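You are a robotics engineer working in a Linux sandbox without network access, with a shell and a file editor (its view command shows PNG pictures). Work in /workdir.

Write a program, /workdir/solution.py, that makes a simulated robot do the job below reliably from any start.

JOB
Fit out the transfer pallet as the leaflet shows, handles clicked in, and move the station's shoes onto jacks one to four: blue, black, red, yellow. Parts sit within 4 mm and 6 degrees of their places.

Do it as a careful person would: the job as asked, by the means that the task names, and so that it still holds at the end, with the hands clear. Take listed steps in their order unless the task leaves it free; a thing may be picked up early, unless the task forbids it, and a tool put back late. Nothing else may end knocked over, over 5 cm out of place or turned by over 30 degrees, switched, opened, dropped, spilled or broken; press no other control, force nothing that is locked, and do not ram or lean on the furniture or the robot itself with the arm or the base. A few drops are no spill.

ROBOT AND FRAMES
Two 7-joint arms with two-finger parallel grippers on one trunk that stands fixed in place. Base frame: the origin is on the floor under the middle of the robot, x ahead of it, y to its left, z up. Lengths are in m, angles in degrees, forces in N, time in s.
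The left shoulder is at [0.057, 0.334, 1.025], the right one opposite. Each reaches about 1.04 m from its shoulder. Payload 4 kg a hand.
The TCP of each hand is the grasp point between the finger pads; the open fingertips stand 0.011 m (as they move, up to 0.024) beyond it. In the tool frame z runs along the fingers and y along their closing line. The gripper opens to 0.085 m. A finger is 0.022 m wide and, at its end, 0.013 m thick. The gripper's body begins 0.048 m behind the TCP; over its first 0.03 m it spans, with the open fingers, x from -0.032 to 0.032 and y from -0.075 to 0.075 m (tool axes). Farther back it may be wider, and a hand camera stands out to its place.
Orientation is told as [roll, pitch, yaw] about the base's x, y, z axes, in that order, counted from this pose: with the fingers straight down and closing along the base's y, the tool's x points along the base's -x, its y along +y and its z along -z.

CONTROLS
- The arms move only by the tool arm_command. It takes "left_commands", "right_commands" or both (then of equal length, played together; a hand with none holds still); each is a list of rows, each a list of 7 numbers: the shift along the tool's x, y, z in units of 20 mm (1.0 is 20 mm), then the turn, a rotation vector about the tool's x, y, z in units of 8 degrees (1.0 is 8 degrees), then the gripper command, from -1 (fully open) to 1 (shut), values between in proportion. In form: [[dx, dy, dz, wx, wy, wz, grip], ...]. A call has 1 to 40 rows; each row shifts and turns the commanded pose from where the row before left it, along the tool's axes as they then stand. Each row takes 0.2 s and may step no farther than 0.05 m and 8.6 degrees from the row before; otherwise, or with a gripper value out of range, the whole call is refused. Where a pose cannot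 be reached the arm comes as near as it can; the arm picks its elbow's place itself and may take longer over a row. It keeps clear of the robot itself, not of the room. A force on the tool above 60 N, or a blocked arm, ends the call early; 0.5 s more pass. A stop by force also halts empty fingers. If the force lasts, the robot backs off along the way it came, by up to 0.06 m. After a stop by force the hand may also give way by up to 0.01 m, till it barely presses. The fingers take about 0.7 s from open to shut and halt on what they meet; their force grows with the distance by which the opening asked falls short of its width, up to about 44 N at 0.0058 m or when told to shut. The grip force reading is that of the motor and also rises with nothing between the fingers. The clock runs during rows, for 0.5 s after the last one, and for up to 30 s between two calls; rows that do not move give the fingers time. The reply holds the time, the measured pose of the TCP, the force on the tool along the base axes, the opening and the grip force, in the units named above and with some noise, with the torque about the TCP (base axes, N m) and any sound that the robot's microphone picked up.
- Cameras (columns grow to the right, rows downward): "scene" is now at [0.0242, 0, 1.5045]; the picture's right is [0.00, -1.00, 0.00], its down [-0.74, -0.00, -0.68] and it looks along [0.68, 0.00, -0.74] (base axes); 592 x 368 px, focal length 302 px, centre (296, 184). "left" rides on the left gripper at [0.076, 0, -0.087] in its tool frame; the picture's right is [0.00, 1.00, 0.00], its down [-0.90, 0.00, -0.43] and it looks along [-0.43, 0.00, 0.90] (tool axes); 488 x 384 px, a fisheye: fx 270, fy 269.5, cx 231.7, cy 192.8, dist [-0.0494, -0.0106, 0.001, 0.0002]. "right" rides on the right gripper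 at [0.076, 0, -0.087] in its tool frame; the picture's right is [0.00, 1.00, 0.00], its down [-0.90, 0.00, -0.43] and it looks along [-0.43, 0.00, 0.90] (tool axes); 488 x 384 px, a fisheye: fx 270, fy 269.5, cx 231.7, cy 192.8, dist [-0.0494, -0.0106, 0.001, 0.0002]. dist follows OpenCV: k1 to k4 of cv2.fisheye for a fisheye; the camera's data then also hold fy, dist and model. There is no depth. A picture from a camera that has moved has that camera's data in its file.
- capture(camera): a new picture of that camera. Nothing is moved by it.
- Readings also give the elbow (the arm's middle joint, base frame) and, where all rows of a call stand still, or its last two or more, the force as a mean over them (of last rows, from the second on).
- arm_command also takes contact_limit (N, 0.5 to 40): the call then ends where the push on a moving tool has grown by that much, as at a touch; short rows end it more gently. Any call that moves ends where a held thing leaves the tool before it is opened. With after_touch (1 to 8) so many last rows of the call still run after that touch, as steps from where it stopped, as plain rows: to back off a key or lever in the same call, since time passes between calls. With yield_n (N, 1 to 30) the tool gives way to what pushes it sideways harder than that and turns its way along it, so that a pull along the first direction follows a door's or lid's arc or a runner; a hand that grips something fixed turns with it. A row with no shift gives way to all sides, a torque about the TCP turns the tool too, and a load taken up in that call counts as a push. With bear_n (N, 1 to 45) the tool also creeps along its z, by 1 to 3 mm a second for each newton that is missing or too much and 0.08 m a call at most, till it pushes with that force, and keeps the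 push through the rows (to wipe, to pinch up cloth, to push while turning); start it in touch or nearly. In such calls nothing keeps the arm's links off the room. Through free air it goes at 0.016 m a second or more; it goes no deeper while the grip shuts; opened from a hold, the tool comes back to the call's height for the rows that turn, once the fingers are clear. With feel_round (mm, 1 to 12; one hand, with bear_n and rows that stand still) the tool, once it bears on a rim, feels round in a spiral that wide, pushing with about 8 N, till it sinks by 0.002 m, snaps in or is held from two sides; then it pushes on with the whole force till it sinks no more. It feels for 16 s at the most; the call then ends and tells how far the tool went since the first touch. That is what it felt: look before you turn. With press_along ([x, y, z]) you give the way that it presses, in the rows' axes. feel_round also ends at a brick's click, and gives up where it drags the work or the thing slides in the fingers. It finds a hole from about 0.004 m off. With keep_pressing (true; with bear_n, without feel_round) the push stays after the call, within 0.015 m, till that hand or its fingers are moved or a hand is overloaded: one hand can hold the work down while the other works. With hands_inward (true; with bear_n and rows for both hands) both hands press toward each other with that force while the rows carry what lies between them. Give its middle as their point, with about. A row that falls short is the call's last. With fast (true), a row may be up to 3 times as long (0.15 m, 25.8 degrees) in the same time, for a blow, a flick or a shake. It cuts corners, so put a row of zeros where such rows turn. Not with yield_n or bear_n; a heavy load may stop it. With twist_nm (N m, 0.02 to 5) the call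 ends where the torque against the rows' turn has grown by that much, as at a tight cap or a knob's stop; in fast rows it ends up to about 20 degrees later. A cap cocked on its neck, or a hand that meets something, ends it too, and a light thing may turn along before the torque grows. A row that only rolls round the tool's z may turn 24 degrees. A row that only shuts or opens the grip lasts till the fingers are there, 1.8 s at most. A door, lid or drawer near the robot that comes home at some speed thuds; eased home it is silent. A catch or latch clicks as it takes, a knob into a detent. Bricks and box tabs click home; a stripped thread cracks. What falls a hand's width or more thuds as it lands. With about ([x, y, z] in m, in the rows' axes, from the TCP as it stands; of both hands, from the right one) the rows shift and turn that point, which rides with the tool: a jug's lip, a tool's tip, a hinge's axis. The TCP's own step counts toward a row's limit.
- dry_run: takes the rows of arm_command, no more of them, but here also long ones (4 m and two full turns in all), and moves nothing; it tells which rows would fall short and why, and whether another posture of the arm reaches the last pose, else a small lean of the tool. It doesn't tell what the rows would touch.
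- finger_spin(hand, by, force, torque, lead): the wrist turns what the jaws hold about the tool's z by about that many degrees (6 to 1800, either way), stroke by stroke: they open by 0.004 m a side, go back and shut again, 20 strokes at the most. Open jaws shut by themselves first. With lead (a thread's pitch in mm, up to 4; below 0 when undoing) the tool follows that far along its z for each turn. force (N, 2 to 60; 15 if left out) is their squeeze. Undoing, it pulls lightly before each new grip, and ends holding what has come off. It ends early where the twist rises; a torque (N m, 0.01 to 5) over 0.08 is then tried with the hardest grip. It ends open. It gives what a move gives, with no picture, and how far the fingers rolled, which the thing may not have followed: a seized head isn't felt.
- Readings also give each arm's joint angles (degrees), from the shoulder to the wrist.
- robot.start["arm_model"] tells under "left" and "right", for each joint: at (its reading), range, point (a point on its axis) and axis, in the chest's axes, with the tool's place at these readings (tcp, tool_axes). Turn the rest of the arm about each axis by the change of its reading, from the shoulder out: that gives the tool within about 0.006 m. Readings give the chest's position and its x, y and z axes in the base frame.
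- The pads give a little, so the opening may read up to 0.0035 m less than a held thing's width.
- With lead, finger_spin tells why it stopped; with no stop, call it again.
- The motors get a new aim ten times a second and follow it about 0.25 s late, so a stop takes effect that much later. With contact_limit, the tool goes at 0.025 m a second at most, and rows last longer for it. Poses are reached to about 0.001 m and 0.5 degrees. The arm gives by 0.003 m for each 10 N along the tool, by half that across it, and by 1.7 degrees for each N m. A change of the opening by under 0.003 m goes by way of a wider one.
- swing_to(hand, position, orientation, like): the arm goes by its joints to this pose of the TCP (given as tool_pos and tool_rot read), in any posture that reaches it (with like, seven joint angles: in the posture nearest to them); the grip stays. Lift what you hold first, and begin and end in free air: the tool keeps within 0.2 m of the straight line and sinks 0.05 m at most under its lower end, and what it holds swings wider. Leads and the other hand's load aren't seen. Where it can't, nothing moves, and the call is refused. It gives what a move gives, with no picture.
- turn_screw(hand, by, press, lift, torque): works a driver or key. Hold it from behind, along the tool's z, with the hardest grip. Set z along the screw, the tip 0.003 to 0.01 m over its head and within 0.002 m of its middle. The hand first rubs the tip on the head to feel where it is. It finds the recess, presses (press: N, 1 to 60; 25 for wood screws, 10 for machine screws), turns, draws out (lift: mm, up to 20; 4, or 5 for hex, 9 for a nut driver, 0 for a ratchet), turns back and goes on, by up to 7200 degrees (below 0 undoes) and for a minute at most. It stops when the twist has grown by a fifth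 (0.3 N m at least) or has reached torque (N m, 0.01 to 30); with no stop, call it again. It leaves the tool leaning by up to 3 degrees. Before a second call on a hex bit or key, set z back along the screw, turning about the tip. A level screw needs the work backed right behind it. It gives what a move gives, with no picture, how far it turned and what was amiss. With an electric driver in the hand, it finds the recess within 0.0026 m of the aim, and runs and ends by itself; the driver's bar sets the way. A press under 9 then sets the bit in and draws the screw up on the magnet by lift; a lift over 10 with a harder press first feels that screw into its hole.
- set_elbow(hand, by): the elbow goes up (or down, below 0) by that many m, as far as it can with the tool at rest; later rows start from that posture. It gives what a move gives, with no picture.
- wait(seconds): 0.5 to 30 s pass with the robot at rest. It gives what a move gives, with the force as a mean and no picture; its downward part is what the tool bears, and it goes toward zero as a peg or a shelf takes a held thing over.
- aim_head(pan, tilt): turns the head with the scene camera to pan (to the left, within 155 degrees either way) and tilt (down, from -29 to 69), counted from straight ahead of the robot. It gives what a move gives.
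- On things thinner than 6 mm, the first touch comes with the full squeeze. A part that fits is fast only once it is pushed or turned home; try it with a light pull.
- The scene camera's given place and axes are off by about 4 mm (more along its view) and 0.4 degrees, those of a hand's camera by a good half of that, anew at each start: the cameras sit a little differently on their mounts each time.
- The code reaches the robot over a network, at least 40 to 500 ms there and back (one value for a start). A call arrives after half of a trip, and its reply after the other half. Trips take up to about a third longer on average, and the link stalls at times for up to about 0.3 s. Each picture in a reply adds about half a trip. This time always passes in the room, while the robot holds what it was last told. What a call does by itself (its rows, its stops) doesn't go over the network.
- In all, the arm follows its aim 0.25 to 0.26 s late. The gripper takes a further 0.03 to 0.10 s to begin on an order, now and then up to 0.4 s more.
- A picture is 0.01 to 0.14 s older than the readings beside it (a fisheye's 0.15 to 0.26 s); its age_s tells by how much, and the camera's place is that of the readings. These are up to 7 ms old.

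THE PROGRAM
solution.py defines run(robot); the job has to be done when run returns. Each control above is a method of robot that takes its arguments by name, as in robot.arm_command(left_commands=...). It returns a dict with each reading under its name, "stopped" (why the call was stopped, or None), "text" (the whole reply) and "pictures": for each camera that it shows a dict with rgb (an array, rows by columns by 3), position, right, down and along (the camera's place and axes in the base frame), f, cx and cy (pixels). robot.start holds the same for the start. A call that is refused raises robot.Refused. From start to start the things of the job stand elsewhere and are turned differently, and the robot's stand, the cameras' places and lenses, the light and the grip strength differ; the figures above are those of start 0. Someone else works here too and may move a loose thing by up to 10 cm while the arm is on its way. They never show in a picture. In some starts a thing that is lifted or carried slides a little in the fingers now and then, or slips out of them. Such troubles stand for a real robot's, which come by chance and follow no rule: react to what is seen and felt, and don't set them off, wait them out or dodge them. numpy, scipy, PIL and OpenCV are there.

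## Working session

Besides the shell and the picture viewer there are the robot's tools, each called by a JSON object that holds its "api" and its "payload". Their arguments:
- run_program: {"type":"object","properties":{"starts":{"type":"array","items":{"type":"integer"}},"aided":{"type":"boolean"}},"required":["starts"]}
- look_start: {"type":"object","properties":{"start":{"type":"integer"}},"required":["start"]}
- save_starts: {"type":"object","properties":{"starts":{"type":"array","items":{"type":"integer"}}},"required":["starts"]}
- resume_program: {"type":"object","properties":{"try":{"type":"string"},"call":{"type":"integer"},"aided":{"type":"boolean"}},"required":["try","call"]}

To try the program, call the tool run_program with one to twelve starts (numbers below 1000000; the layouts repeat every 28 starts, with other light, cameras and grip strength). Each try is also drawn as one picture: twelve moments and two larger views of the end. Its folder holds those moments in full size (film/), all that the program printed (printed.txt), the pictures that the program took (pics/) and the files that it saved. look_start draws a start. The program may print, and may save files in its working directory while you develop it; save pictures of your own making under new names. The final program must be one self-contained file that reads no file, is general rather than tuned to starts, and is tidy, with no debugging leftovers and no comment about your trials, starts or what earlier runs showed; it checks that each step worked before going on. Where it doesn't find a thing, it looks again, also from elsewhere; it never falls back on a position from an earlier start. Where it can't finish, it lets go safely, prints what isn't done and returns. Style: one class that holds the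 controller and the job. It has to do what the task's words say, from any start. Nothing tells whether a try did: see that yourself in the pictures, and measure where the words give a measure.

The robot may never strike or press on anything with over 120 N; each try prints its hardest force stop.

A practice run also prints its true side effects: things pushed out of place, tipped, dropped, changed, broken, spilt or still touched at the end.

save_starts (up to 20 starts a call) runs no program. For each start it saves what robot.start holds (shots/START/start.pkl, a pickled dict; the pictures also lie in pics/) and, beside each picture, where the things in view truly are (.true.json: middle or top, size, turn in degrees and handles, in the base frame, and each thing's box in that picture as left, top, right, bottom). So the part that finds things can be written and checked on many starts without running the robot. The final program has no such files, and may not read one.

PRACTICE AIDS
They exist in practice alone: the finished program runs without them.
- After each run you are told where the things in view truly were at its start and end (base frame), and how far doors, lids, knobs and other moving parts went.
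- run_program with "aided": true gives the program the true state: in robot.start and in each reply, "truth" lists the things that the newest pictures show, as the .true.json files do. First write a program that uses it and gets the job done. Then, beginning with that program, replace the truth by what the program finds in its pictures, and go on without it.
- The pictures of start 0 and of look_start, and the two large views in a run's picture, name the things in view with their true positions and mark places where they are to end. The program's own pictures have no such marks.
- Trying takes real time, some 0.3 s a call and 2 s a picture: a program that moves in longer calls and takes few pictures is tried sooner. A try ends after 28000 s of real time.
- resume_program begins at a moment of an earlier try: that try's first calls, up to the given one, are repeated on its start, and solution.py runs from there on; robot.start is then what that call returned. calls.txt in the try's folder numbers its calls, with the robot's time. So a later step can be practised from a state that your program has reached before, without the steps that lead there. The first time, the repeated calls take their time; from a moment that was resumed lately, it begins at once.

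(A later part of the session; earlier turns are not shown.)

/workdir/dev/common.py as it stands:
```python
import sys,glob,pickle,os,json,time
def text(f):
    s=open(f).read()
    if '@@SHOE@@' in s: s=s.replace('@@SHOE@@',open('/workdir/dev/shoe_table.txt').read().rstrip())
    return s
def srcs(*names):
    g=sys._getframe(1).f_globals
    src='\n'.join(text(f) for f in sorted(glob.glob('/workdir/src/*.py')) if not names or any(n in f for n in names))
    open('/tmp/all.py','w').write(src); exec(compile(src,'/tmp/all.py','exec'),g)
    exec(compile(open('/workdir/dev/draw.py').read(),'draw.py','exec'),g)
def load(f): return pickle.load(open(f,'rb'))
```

View /workdir/runs/016_start2/film.png

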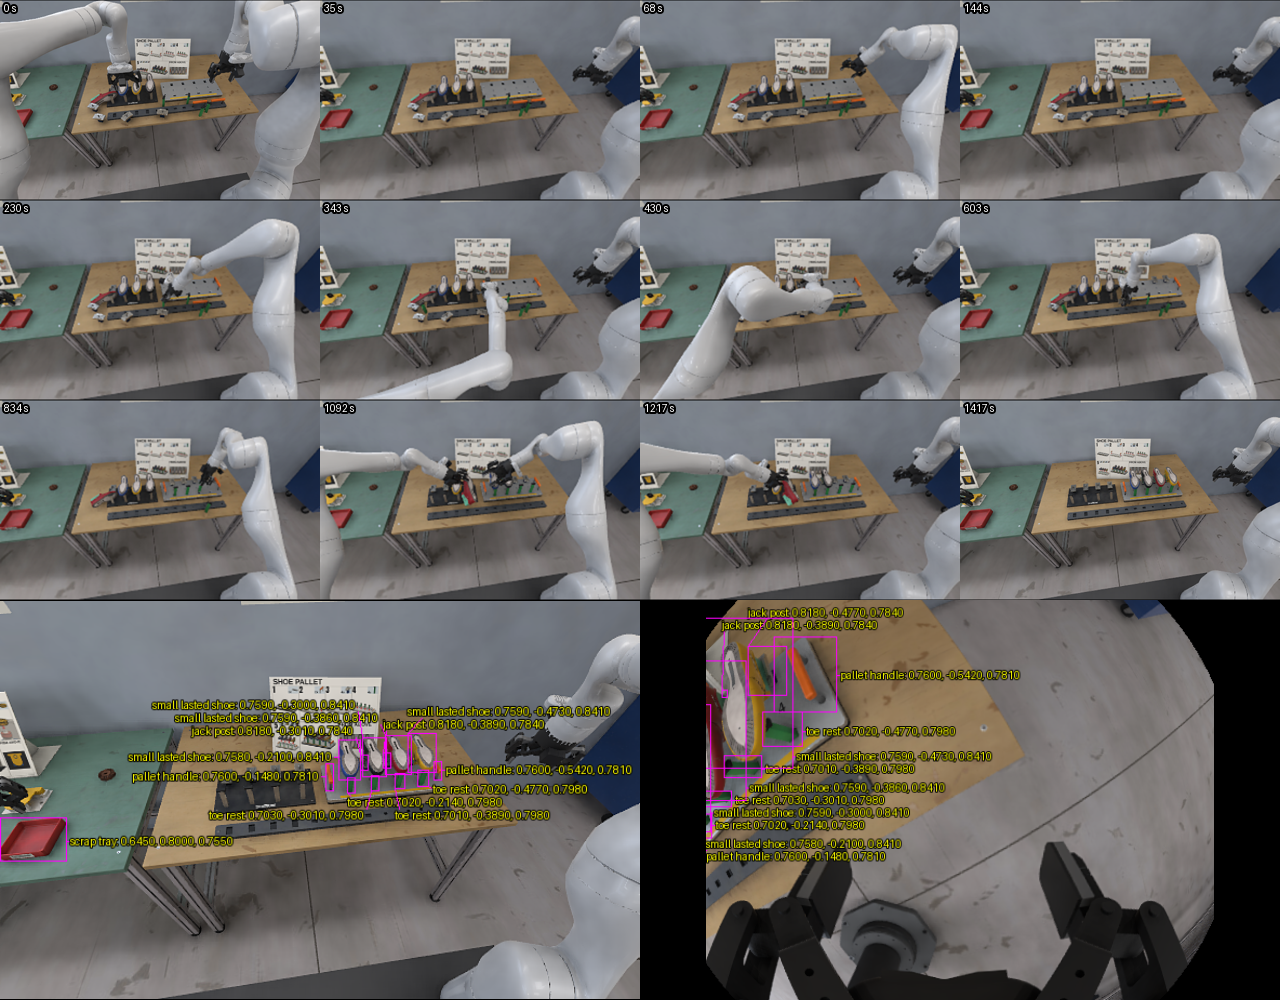

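```bash
cd /workdir; for s in 27 12; do echo == $s; grep -v "^    refit\|^    track\|sight_load\|STOP\|set_down\|deliver" runs/016_start$s/log.txt | cut -c1-190 | sed -n '20,200p' | head -60; done
```

```text
== 27
     black [817 152 785][0 0 0]
     red [653 504 753][179 5 79]
     yellow [818 240 785][0 0 0] (541s)
#56 t108 fetch handle [592 -280 744][90 0 0] cost 0.5 right at [5 0 36] z [0.3 0 -1] y [0 -1 0] w 14 o 40 tilt 15 az 90 str 0.4
      #80 arm_command ! heard: snap
    #80 insert -> True [-0.2 -0.7 -0.2][0.1 -0.4 -0.3] (8s)
#84 t184 fetch handle [593 -155 744][90 0 0] cost 7.4 right at [-25 0 55] z [0.9 0 -0.5] y [0 -1 0] w 14 o 24 tilt 60 az 90 str 0.8
    #114 insert -> False [1.4 2 -26][-0.4 -1 0] (19s)
      #125 arm_command ! heard: snap
    #125 insert -> True [3.4 2.3 -9.4][0.2 -0.7 0.1] (11s)
#129 t255 fetch post [575 459 740][29 0 0] cost 2.3 left at [-5 0 38] z [-0.5 0 -0.9] y [0 -1 0] w 35 o 60 tilt 30 az -151 str 0.7
      #152 arm_command ! the left tool went since the first touch: [0.0187, 0.0003, -0.0315] / stopped in row 1 (left hand): it sank and bears again, or is held from two sides; the commanded
    #154 insert -> False [2.8 -2.1 7.5][-0.6 10.6 -2.1] (17s)
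    #170 insert -> True [6 0 -0.7][-0.2 -0.6 -0.1] (11s)
      #171 arm_command ! heard: pop
#174 t331 fetch handle [759 52 750][0 0 0] cost 7.1 right at [-6 0 44] z [0.9 0 -0.5] y [0 -1 0] w 14 o 40 tilt 60 az -0 str 1.6
    #179 t348 lose post [817 -13 750][180 0 0]
  SETBACK something near the handle has moved
#180 t351 search post
#195 search -> | [804 -12 760][-1 54 -1] (25s)
#195 t373 fetch handle [759 52 750][0 0 0] cost 7.1 right at [-6 0 44] z [0.9 0 -0.5] y [0 -1 0] w 14 o 40 tilt 60 az -0 str 1.6
      #215 arm_command ! heard: snap
    #215 insert -> True [0.9 0.8 0][0.1 -0.2 0.1] (6s)
#219 t413 fetch post [592 260 744][-180 0 0] cost 2.4 right at [2 0 50] z [-0.5 0 -0.9] y [0 1 0] w 35 o 60 tilt 30 az 0 str 0.6
    #239 insert -> True [0.9 0.5 1.2][0 -0.5 -0.1] (4s)
#243 t451 fetch post [547 136 740][-30 0 0] cost 0.8 right at [5 0 30] z [0.3 0 -1] y [0 -1 0] w 35 o 60 tilt 15 az -30 str 0.3
      #265 arm_command ! the right tool went since the first touch: [-0.0005, -0.0023, -0.0036]
    #265 insert -> True [1.8 -1.9 -3.8][1.1 -1 -0.2] (25s)
#269 t506 fetch post [592 329 744][0 0 0] cost inf 
    #269 t506 lose post [592 329 744][0 0 0]
  SETBACK no grip gets the post on its way
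#269 t506 search post
#285 search -> | [593 330 744][0 0 0] (25s)
#285 t538 fetch post [593 330 744][0 0 0] cost inf 
    #285 t538 lose post [593 330 744][0 0 0]
  SETBACK no grip gets the post on its way
#285 t538 search post
#299 search -> | [592 329 744][0 0 0] (21s)
#299 t565 fetch post [592 329 744][0 0 0] cost inf 
    #299 t565 lose post [592 329 744][0 0 0]
  SETBACK no grip gets the post on its way
#299 t565 search post
#313 search -> | [592 330 744][0 0 0] (23s)
#313 t595 fetch post [592 330 744][0 0 0] cost inf 
    #313 t595 lose post [592 330 744][0 0 0]
  SETBACK no grip gets the post on its way
#313 t595 search post
#327 search -> | [593 330 744][0 0 0] (24s)
#327 t626 fetch post [593 330 744][0 0 0] cost inf 
    #327 t626 lose post [593 330 744][0 0 0]
  SETBACK no grip gets the post on its way
#327 t626 search post
#341 search -> | [593 330 744][0 0 0] (25s)
#341 t657 fetch post [593 330 744][0 0 0] cost inf 
    #341 t657 lose post [593 330 744][0 0 0]
  SETBACK no grip gets the post on its way
#341 t657 search post
#355 search -> | [593 330 744][0 0 0] (25s)
#355 t687 fetch post [593 330 744][0 0 0] cost inf 
    #355 t687 lose post [593 330 744][0 0 0]
== 12
     yellow [818 141 784][0 0 0] (471s)
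#54 t113 fetch handle [594 -380 744][90 0 0] cost 0.5 right at [-5 0 36] z [-0.3 0 -1] y [0 1 0] w 14 o 40 tilt 15 az -90 str 0.4
      #77 arm_command ! the right tool went since the first touch: [-0.001, 0.0011, -0.0121] / heard: snap / stopped in row 1 (right hand): it sank and bears again, or is held from two sides
    #77 insert -> True [-0.3 0.4 0][-0.1 0 -0.1] (7s)
#81 t190 fetch handle [593 -255 744][90 0 0] cost 9.9 right at [-13 0 38] z [0.5 0 -0.9] y [0 1 0] w 14 o 40 tilt 30 az 90 str 0.1
  #95 t214 hand_over cost 8.6 at [25 0 55] z [-0.9 0 -0.5] y [0 1 0] w 14 o 40
      #123 arm_command ! the left tool went since the first touch: [-0.0056, -0.0021, -0.0107] / stopped in row 1 (left hand): it sank and bears again, or is held from two sides; the command
      #131 wait ! heard: thud
    #132 insert -> False [2.1 -0.1 4.6][0.5 -6.9 0.4] (22s)
      #142 arm_command ! heard: snap
    #142 insert -> True [0.4 0.8 -1.9][0 -0.4 -0.1] (7s)
#146 t309 fetch post [553 237 740][116 0 0] cost 1.5 right at [5 0 38] z [0.5 0 -0.9] y [0 -1 0] w 35 o 60 tilt 30 az 116 str 1.0
    #167 insert -> True [0.4 2.1 1.2][-0.1 -0.4 -0.1] (5s)
#171 t362 fetch post [593 160 744][0 0 0] cost 0.8 right at [3 0 37] z [0.3 0 -1] y [0 -1 0] w 35 o 52 tilt 15 az 0 str 0.2
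    #175 t371 lose rest [560 -43 740][179 0 0]
  SETBACK something near the post has moved
#176 t374 search rest
#191 search -> rest|  (26s)
#191 t396 search rest
#220 search -> rest|  (47s)
#220 t447 search rest
#235 search -> rest|  (31s)
#235 t485 search rest
#263 search -> rest|  (47s)
#263 t531 fetch post [593 160 744][0 0 0] cost 0.8 right at [3 0 37] z [0.3 0 -1] y [0 -1 0] w 35 o 52 tilt 15 az 0 str 0.2
    #283 insert -> True [0.6 -0.2 0][-0.3 -0.3 0.3] (4s)
#287 t582 fetch post [593 90 744][-180 0 0] cost 1.8 right at [-3 0 37] z [-0.3 0 -1] y [0 1 0] w 35 o 60 tilt 15 az 0 str 0.1
    #308 insert -> True [0.4 -0.5 0.1][0.2 -0.1 0] (8s)
#312 t625 fetch post [657 446 740][-20 0 0] cost 3.9 left at [-2 0 49] z [0.7 0 -0.7] y [0 -1 0] w 35 o 60 tilt 45 az -20 str 1.8
    #317 t636 lose post [657 446 740][-20 0 0]
  SETBACK the post is not where it was
#318 t639 search post
#333 search -> rest| [616 506 740][-22 0 0] (24s)
#333 t664 fetch post [616 506 740][-22 0 0] cost 3.7 left at [-2 0 49] z [0.7 0 -0.7] y [0 -1 0] w 35 o 60 tilt 45 az -22 str 1.6
      #355 arm_command ! the left tool went since the first touch: [0.0009, 0.0004, -0.0121] / stopped in row 1 (left hand): it sank and bears again, or is held from two sides; the commanded
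    #355 insert -> True [0.9 -0.3 0.3][-0.1 -0.4 0.2] (11s)
#359 t717 fetch rest [549 9 740][149 0 0] cost 0.4 right at [0 -5 67] z [0 -0.3 -1] y [-1 0 0] w 12 o 40 tilt 15 az 59 str 0.1
    #380 insert -> True [-0.6 0.4 0.3][0.1 0 -0.1] (6s)
#384 t765 fetch rest [633 -108 740][5 0 0] cost 0.2 right at [0 0 74] z [0 0 -1] y [0 -1 0] w 30 o 56 tilt 0 az -146 str 0.0
      #406 arm_command ! the right tool went since the first touch: [-0.0003, -0.0013, -0.0123] / stopped in row 1 (right hand): it sank and bears again, or is held from two sides; the comma
    #406 insert -> True [-0.1 -0.4 1.4][0.4 -0.2 0.2] (9s)
#410 t809 fetch rest [640 -238 740][-20 0 0] cost 0.2 right at [0 0 74] z [0 0 -1] y [0 -1 0] w 30 o 56 tilt 0 az -151 str 0.0
    #429 insert -> True [-0.2 -0.4 -0.7][0 0 -0.1] (5s)
#433 t846 fetch blue [818 228 784][0 0 0] cost 4.1 left at [-10 0 69] z [0.5 -0.2 -0.8] y [-0.1 -1 0.2] w 45 o 72 tilt 33 az -26 str 0.0
    #456 insert -> True [1.7 1.6 -1.4][0.1 0 0] (7s)
#460 t898 fetch black [818 53 784][0 0 0] cost 1.3 right at [-3 -1 57] z [0.5 0 -0.9] y [0 -1 0] w 44 o 68 tilt 30 az -0 str 0.9
    #483 insert -> True [-0.2 1.9 -0.4][0.2 0.3 -0.1] (8s)
#487 t951 fetch red [818 316 784][0 0 0] cost 4.7 left at [-3 -1 57] z [0.5 0 -0.9] y [0 -1 0] w 44 o 68 tilt 30 az -0 str 0.1
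    #512 insert -> True [0.6 -0.9 0.4][-0.2 0.1 0] (8s)
#516 t1009 fetch red [818 55 786][0 0 0] cost 1.3 right at [-3 -1 57] z [0.5 0 -0.9] y [0 -1 0] w 44 o 68 tilt 30 az -0 str 0.9
    #539 insert -> True [-0.2 0.6 0.2][-0.3 0.6 0.1] (9s)
#543 t1062 check 
END calls 557 t 1093 real 1358 cpu 266
```

```bash
cd /workdir; awk '/#84 t184/,/#180 t351/' runs/016_start27/log.txt | cut -c1-220; cat dev/replay.py
```

```text
#84 t184 fetch handle [593 -155 744][90 0 0] cost 7.4 right at [-25 0 55] z [0.9 0 -0.5] y [0 -1 0] w 14 o 24 tilt 60 az 90 str 0.8
    track handle pic 88 m0.94 l0.99 c0.7 base [1 -0.1 0][0 0 0.1] T[0.6 -0.6 0.6] y0 t0
    track handle pic 92 m0.94 l0.96 c0.7 base [0.5 -0.2 0][0 0 0.2] T[1.1 -0.7 0.6] y0 t0
    track handle pic 96 m0.87 l0.92 c0.7 base [0.7 0.1 0][0 0 -0.1] T[0.9 -0.7 -0.4] y0 t1
    track handle pic 99 m0.87 l0.90 c0.7 tool [-0.1 0 0.2][0 0.1 0.1] 
    #99 sight_load -> hold vs grip [0.1 0.4 0][0.1 0.4 0.2] T[1.7 -1 -1.7] y0 t1 
#99 t206 deliver handle
  #99 t206 set_down cost 3.0 pallet [759 52 750][0 0 0] tilt 60 az -0 str 1.6
    track handle pic 102 m0.79 l0.80 c0.7 tool [-1.4 -0.1 2][0 0.6 -0.1] 
    #102 sight_load -> hold vs grip [0.1 0.4 0][0.1 0.4 0.2] T[-0.8 -1.4 -0.3] y-90 t1 
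    refit pallet True [0.6 -1.4 0.1][0 0 0.1]
      #104 right n19 STOP [712.8 52.2 827.7] F[-1.1 0.8 -1.1] w13.8 4
      #105 right n15 STOP [713.2 51.5 816.5] F[-0.3 0.8 0.9] w13.8 8
      #107 right n9 STOP [713.1 51.7 816.4] F[0.8 0.3 0.6] w13.8 9
      #112 right n13 STOP [713.7 53.7 817.3] F[-0.5 1.2 2] w13.8 14
    #114 insert -> False [1.4 2 -26][-0.4 -1 0] (19s)
    track handle pic 117 m0.77 l0.86 c0.7 tool [7.7 0 -1.7][0.1 -0.1 -0.3] 
    #117 sight_load -> hold vs grip [7.9 0.4 -1.7][0.2 0.3 0] T[1.9 -1.3 -10.3] y-90 t1 
    refit pallet True [-0.7 0.1 -0.2][0 0 -0.2]
      #125 arm_command ! heard: snap
      #125 right n7 STOP [713.5 53.7 799.9] F[-0.4 -0.6 2.6] w13.8 14
    #125 insert -> True [3.4 2.3 -9.4][0.2 -0.7 0.1] (11s)
#129 t255 fetch post [575 459 740][29 0 0] cost 2.3 left at [-5 0 38] z [-0.5 0 -0.9] y [0 -1 0] w 35 o 60 tilt 30 az -151 str 0.7
    track post pic 134 m0.82 l0.91 c0.7 base [0 -0.8 0][0 0 -0.2] T[-0.3 -1.1 -0.3] y119 t0
    track post pic 138 m0.86 l0.99 c0.7 base [-0.3 1.3 0][0 0 0] T[-0.6 0.2 -0.3] y119 t0
    track post pic 142 m0.81 l0.98 c0.7 base [-1.5 -1.1 0][0 0 -0.1] T[-2.1 -0.9 -0.3] y119 t0
    track post pic 145 m0.89 l0.98 c0.7 tool [-0.1 0 0.1][0 0 0] 
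    #145 sight_load -> hold vs grip [-1.2 0 1.3][0.2 0.4 -0.1] T[-2.7 -1.3 -0.6] y118 t0 
#145 t282 deliver post
  #145 t282 set_down cost 1.7 pallet [817 -14 750][180 0 0] tilt 30 az 0 str 1.0
    track post pic 148 m0.86 l0.98 c0.7 tool [-0.1 0 0][0 -0.6 0] 
    #148 sight_load -> hold vs grip [-1.2 0 1.3][0.2 0.4 -0.1] T[1.8 -0.2 -1.3] y-89 t0 
    refit pallet True [-0.3 1.3 0.3][0 0 0]
      #150 left n20 STOP [808.6 -14.3 822.6] F[0.5 -0.6 1.3] w35.6 4
      #151 left n17 STOP [810.3 -13.3 820.4] F[0.7 0.5 0.8] w35.6 8
      #152 arm_command ! the left tool went since the first touch: [0.0187, 0.0003, -0.0315] / stopped in row 1 (left hand): it sank and bears again, or is held from two sides; the commanded pose is now the measured one
      #152 left n1 STOP [828.8 -14.3 788.7] F[0.6 -0.1 1.4] w35.6 
    track post pic 154 m0.44 l0.73 c0.5 tool [-1.9 -1 -12.5][0.7 19 -0.4] 
    track post pic 154 m0.61 l0.97 c0.5 tool [-4.9 -0.8 -29.1][1.7 18.8 2] 
    #154 sight_load -> hold vs grip [-6.1 -0.8 -27.8][1.9 19.2 1.9] T[-5.8 -0.7 9.6] y-90 t52 (4s)
    #154 insert -> False [2.8 -2.1 7.5][-0.6 10.6 -2.1] (17s)
    track post pic 157 m0.62 l0.96 c0.6 tool [1 0.3 -0.6][0.1 0.1 0.3] 
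    #157 sight_load -> hold vs grip [-6.1 -0.8 -27.8][1.9 19.2 1.9] T[-6.2 -0.2 11] y-90 t52 
    refit pallet True [1.5 1.3 1.1][0 0 0]
    track post pic 160 m0.63 l0.96 c0.5 tool [2.8 0.5 4.5][-0.2 1.9 1.1] 
    #160 sight_load -> hold vs grip [-3.3 -0.4 -23.3][1.6 21.1 3] T[-5.2 -0.7 3.5] y-88 t42 
    refit pallet True [-0.8 -1.5 -0.4][0 0 0]
    track post pic 163 m0.63 l0.96 c0.5 tool [0.3 0 -0.1][0 0.1 -0.1] 
    #163 sight_load -> hold vs grip [-3.3 -0.4 -23.3][1.6 21.1 3] T[-5.9 -1 2.8] y-87 t40 (4s)
    refit pallet True [-0.8 0.1 -0.6][0 0 0]
      #165 left n20 STOP [819.2 -12.2 794.4] F[3.3 -0.5 -0.3] w35.6 4
      #170 left n12 STOP [823.2 -12.3 787] F[2.6 0 -0.2] w35.6 7
    #170 insert -> True [6 0 -0.7][-0.2 -0.6 -0.1] (11s)
      #171 arm_command ! heard: pop
#174 t331 fetch handle [759 52 750][0 0 0] cost 7.1 right at [-6 0 44] z [0.9 0 -0.5] y [0 -1 0] w 14 o 40 tilt 60 az -0 str 1.6
    #179 t348 lose post [817 -13 750][180 0 0]
  SETBACK something near the handle has moved
#180 t351 search post
import sys; sys.path.insert(0,'/workdir/dev')
from common import *
srcs()
from PIL import Image
def loadall(f):
    out=[]
    with open(f,'rb') as h:
        while True:
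            try: out.append(pickle.load(h))
            except EOFError: return out
def ypr(f): return Rotation.from_matrix(f[:3,:3]).as_euler('ZYX',degrees=True)
def delta(a,b,axes=None):
    R=np.eye(3) if axes is None else axes[:3,:3]
    return np.r_[(b-a)[:3,3]@R*1000,np.degrees(spin_of(b[:3,:3]@a[:3,:3].T))@R]
class Run:
    def __init__(s,d):
        s.d=d if os.path.exists(d) else glob.glob('/workdir/runs/%s*'%d)[0]; L=loadall(s.d+'/looks.pkl'); s.looks={l[0]:l for l in L}
        pics=sorted([f for f in glob.glob(s.d+'/pics/*.png') if not os.path.basename(f).startswith('000_')],key=lambda f:int(os.path.basename(f).split('_')[0]))[-len(L):]
        s.pics=dict(zip(s.looks,pics)); s.tracks={t[0]:t for t in loadall(s.d+'/tracks.pkl')}
    def view(s,n,things=None):
        _,p,cam,frame,gain,aim,width,elbows,T,truth,bench=s.looks[n]
        v=develop(dict(p,rgb=np.array(Image.open(s.pics[n]).convert('RGB'))),gain); v.camera,v.frame,v.hands,v.number,v.truth,v.aim,v.width,v.picture=cam,frame,[],n,truth,aim,width,p
        for h,tool in aim.items():
            e=np.array(elbows[h]); v.hands+=[(hand_shape(round(width[h]/MM)),tool),limb(shoulder(h),e),limb(e,backed(tool,WRIST)[:3,3])]
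        v.things=[SimpleNamespace(name=a,shape=shape_of(a),frame=f) for a,f in (T if things is None else things)]; v.bench=bench
        return expect(v,v.things)
    def track(s,n):
        _,name,start,errors,axes,result,T=s.tracks[n]; return s.view(n,T),shape_of(name),start,errors,axes,result
    def state(s,n):
        import zlib; return pickle.loads(zlib.decompress(open(s.d+'/state%04d.z'%n,'rb').read()))
def hand_outline(v,im,k):
    h=v.camera
    for f,half in zip(*hand_blocks(round(v.width[h]/MM))):
        if f[2,3]<-0.06: continue
        P=project(v,carry(v.aim[h]@f,np.array(list(product((-1,1),repeat=3)))*half))
        for a in range(8):
            for b in (1,2,4):
                if a&b: cv2.line(im,tuple(((P[a]+.5)*k-.5).astype(int)),tuple(((P[a-b]+.5)*k-.5).astype(int)),(255,80,80),1)
if __name__=='__main__':
    r=Run(sys.argv[1]); ims=[]
    for n in sys.argv[2:]:
        n=int(n)
        if n in r.tracks:
            v,shape,start,errors,axes,result=r.track(n); im=draw(v,shape,result,k=1.36,full=True)
        else:
            v=r.view(n); im=None
            for t in v.things: im=draw(v,t.shape,t.frame,k=1.36,full=True,im=im)
        cv2.putText(im,str(n),(10,25),0,0.8,(255,255,0),2); ims.append(im)
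    save(sheet(ims))
```

```bash
cd /workdir/dev; python3 replay.py 016_start27 102 117 148 154; cat draw.py | head -40
```

```text
np.set_printoptions(precision=2,suppress=True,linewidth=200)
def draw(v,shape,frame,k=3,reach=3,full=False,im=None):
    m=edge_matches(v,shape,frame,reach)
    px=project(v,carry(frame,shape.vertices)); lo=np.maximum(px.min(0)-12,0).astype(int); hi=np.maximum((px.max(0)+12).astype(int),lo+4)
    lo=np.minimum(lo,np.array(v.image.shape[1::-1])-4)
    if full: lo=np.zeros(2,int); hi=np.array([9999,9999])
    if im is None: im=cv2.resize(np.clip(v.image,0,255).astype(np.uint8)[lo[1]:hi[1],lo[0]:hi[0]],None,fx=k,fy=k,interpolation=cv2.INTER_CUBIC)
    if m:
        for p,w in zip(project(v,m.points),m.weight):
            cv2.circle(im,tuple(((p-lo+0.5)*k-0.5).round().astype(int)),1 if k>1.2 else 0,(0,255,255) if w>0.3 else (255,0,255),-1)
    return im
def sheet(ims,W=1800):
    rows=[[]]
    for i in ims:
        i=i[:,:W]
        if sum(a.shape[1] for a in rows[-1])+i.shape[1]>W: rows.append([])
        rows[-1].append(i)
    out=[]
    for r in rows:
        h=max(a.shape[0] for a in r); a=np.hstack([np.pad(a,((0,h-a.shape[0]),(0,0),(0,0))) for a in r]); out.append(np.pad(a,((0,0),(0,W-a.shape[1]),(0,0))))
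    return np.vstack(out)
def save(im,n='a'): cv2.imwrite('/workdir/view/%s.png'%n,im[...,::-1])

def rawview(p,gain=np.ones(3,np.float32)):
    v=develop(p,gain); v.camera=h=p['camera']
    cam=pose(p['position'],Rotation.from_matrix(np.array([p['right'],p['down'],p['along']]).T).as_matrix())
    tools=dict(p['measured'])
    if h in tools:
        t=cam@inverse(CAMERA); t[:3,3]=(t[:3,3]+tools[h][:3,3])/2; tools[h]=t; cam=t@CAMERA
    v.frame=v.raw=cam; v.hands=[(hand_shape(round(p['width'][a]*1000)),tools[a]) for a in tools]; v.truth=p.get('truth'); return v
PAL=np.array([(160,130,92),(60,0,60),(255,0,0),(255,128,0),(255,255,0),(0,160,0),(120,255,200),(0,0,255),(0,0,0),(70,70,90),(200,200,220),(128,128,128),(255,255,255)],np.float32)
def classes(v):
    c=v.colours[:13].astype(np.float32).copy(); c[1]=110; c[11]*=0.9; c[8]*=1.02; return PAL[c.argmax(0)].astype(np.uint8)
def rgb(v): return np.clip(v.image,0,255).astype(np.uint8)
```

View /workdir/view/a.png

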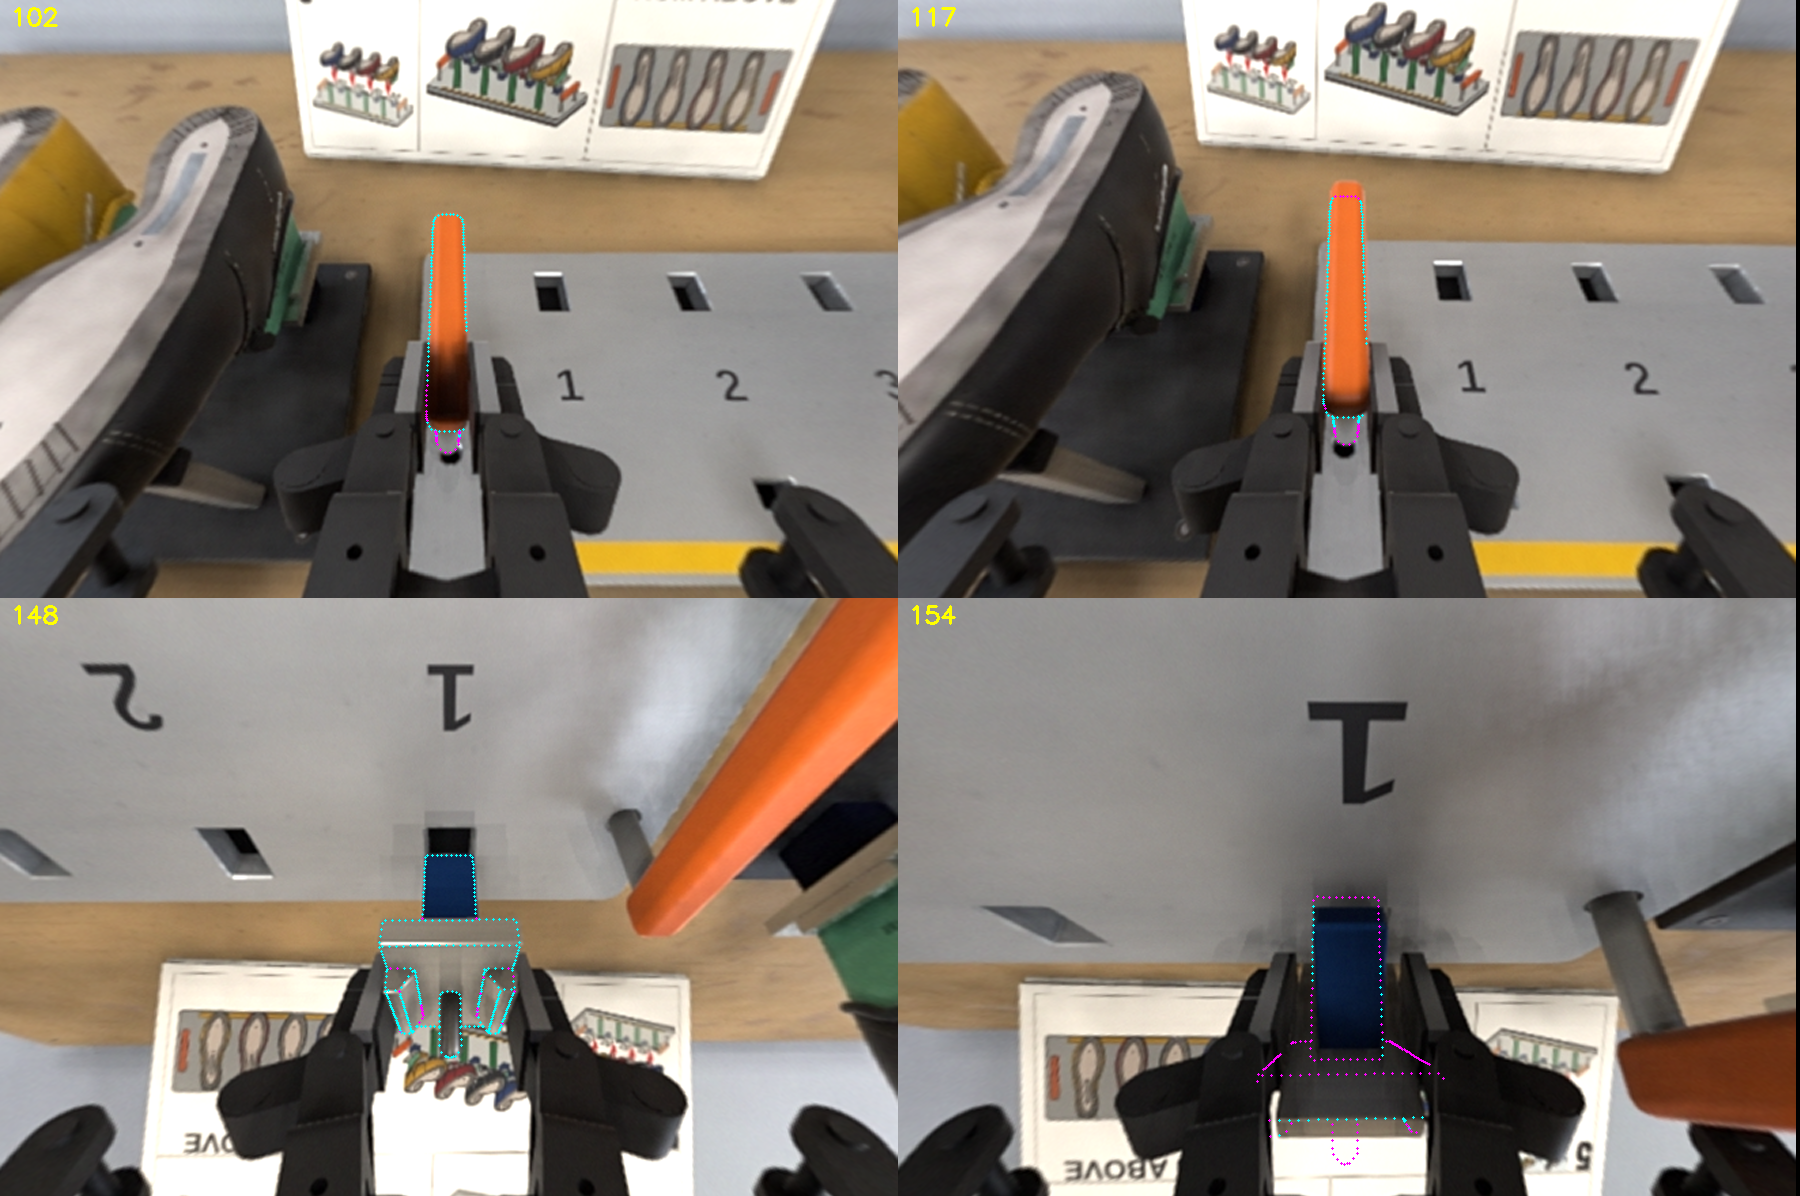

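```bash
cd /workdir; ls runs/016_start12 | head -20; awk '/#81 t190/,/#146 t309/' runs/016_start12/log.txt | cut -c1-200; cd dev;  python3 replay.py 016_start12 119 132 135 146
```

```text
calls.txt
film
film.png
log.txt
looks.pkl
pics
printed.txt
solution.py
state0054.z
state0070.z
state0081.z
state0095.z
state0116.z
state0146.z
state0162.z
state0171.z
state0176.z
state0191.z
state0220.z
state0235.z
#81 t190 fetch handle [593 -255 744][90 0 0] cost 9.9 right at [-13 0 38] z [0.5 0 -0.9] y [0 1 0] w 14 o 40 tilt 30 az 90 str 0.1
    track handle pic 84 m0.79 l0.89 c0.6 base [-0.1 -0.8 0][0 0 -0.2] T[0.1 -1.1 0.3] y0 t0
    track handle pic 88 m0.59 l0.64 c0.6 base [0.7 2.5 0][0 0 -1.4] T[0.8 1.5 0.3] y0 t0
    track handle pic 92 m0.58 l0.60 c0.6 base [0.8 0.4 0][0 0 -1.4] T[1.6 1.9 -0.7] y-1 t0
    track handle pic 95 m0.52 l0.43 c0.6 tool [-0.6 0 0.6][0 -0.4 0.1] 
    track handle pic 95 m0.52 l0.43 c0.6 tool [-0.7 0 0.7][0 -0.4 0.1] 
    #95 sight_load -> hold vs grip [-0.5 -0.6 0.5][0.3 -0.4 1.3] T[0.9 0.9 -0.5] y-2 t0 (3s)
#95 t214 deliver handle
  #95 t214 hand_over cost 8.6 at [25 0 55] z [-0.9 0 -0.5] y [0 1 0] w 14 o 40
    track handle pic 98 m0.63 l0.70 c0.6 tool [0.2 -0.2 -0.1][0.1 0.1 0.6] 
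    #98 sight_load -> hold vs grip [-0.5 -0.6 0.5][0.3 -0.4 1.3] T[1.3 0.6 0.1] y17 t21 (3s)
    track handle pic 103 m0.85 l0.87 c0.8 base [-0.5 -0.4 -0.8][0.1 -0.6 0.5] T[0.8 0.2 -0.7] y17 t21
    track handle pic 107 m0.84 l0.83 c0.8 base [-0.6 -0.2 -0.6][-0.4 0 0.3] T[0.2 0.1 -1.3] y17 t21
    track handle pic 111 m0.79 l0.84 c0.8 base [0.1 -0.6 0][-0.7 0.4 -0.5] T[0.3 -0.5 -1.3] y16 t21
    track handle pic 116 m0.76 l0.83 c0.8 tool [-0.2 -0.1 0.5][0.3 0.4 -0.2] 
    #116 sight_load -> hold vs grip [-0.1 0.1 1][-0.7 0.6 0] T[0.2 -0.2 -1.1] y16 t21 
#116 t255 deliver handle
  #116 t255 set_down cost 2.8 pallet [760 -49 750][180 0 0] tilt 59 az 1 str 1.6
    track handle pic 119 m0.78 l0.85 c0.8 tool [0.1 -0.2 -0.5][0.4 -0.7 -0.3] 
    #119 sight_load -> hold vs grip [-0.1 0.1 1][-0.7 0.6 0] T[0 -0.6 -1.9] y91 t1 
    refit pallet True [-0.8 1.2 0.1][0 0 0.1]
      #121 left n21 STOP [711.1 -46.9 832.4] F[0.3 0 0.3] w14.0 4
      #122 left n18 STOP [710 -48.3 829.8] F[0.5 0.4 1.7] w14.0 8
      #123 arm_command ! the left tool went since the first touch: [-0.0056, -0.0021, -0.0107] / stopped in row 1 (left hand): it sank and bears again, or is held from two sides; the commanded pose is
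      #123 left n1 STOP [705.2 -49 820] F[-1.5 0 0.4] w14.0 
      #128 left n14 STOP [705.9 -49.7 819.3] F[-1.4 -0.5 0] w14.0 9
      #130 left n16 STOP [705.4 -49.8 818.9] F[1.5 0.7 -0.2] w14.0 14
      #131 wait ! heard: thud
      #132 left n21 STOP [706.3 -49.9 817.4] F[-0.6 0.7 0.5] w14.0 22
    #132 insert -> False [2.1 -0.1 4.6][0.5 -6.9 0.4] (22s)
    track handle pic 135 m0.80 l0.86 c0.8 tool [1.5 -0.2 -0.4][0.3 1.1 -0.1] 
    #135 sight_load -> hold vs grip [1.4 -0.1 0.5][-0.3 1.7 -0.1] T[0.9 0 -0.4] y91 t7 
    refit pallet True [0.6 -0.2 0.1][0 0 -0.1]
    track handle pic 138 m0.77 l0.84 c0.8 tool [0.1 0.2 -0.5][0 -0.5 -0.2] 
    #138 sight_load -> hold vs grip [1.4 -0.1 0.5][-0.3 1.7 -0.1] T[0.5 -0.5 -1] y90 t1 
    refit pallet True [-0.7 -0.1 -0.3][0 0 0]
      #140 left n19 STOP [713.3 -49.3 822.9] F[1 0.5 -0.5] w14.0 4
      #142 arm_command ! heard: snap
      #142 left n12 STOP [712.6 -48.2 816] F[0 1.7 0.8] w14.0 9
    #142 insert -> True [0.4 0.8 -1.9][0 -0.4 -0.1] (7s)
#146 t309 fetch post [553 237 740][116 0 0] cost 1.5 right at [5 0 38] z [0.5 0 -0.9] y [0 -1 0] w 35 o 60 tilt 30 az 116 str 1.0Traceback (most recent call last):
  File "/workdir/dev/replay.py", line 46, in <module>
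    v=r.view(n); im=None
  File "/workdir/dev/replay.py", line 21, in view
    _,p,cam,frame,gain,aim,width,elbows,T,truth,bench=s.looks[n]
                                                      ~~~~~~~^^^
KeyError: 132
```

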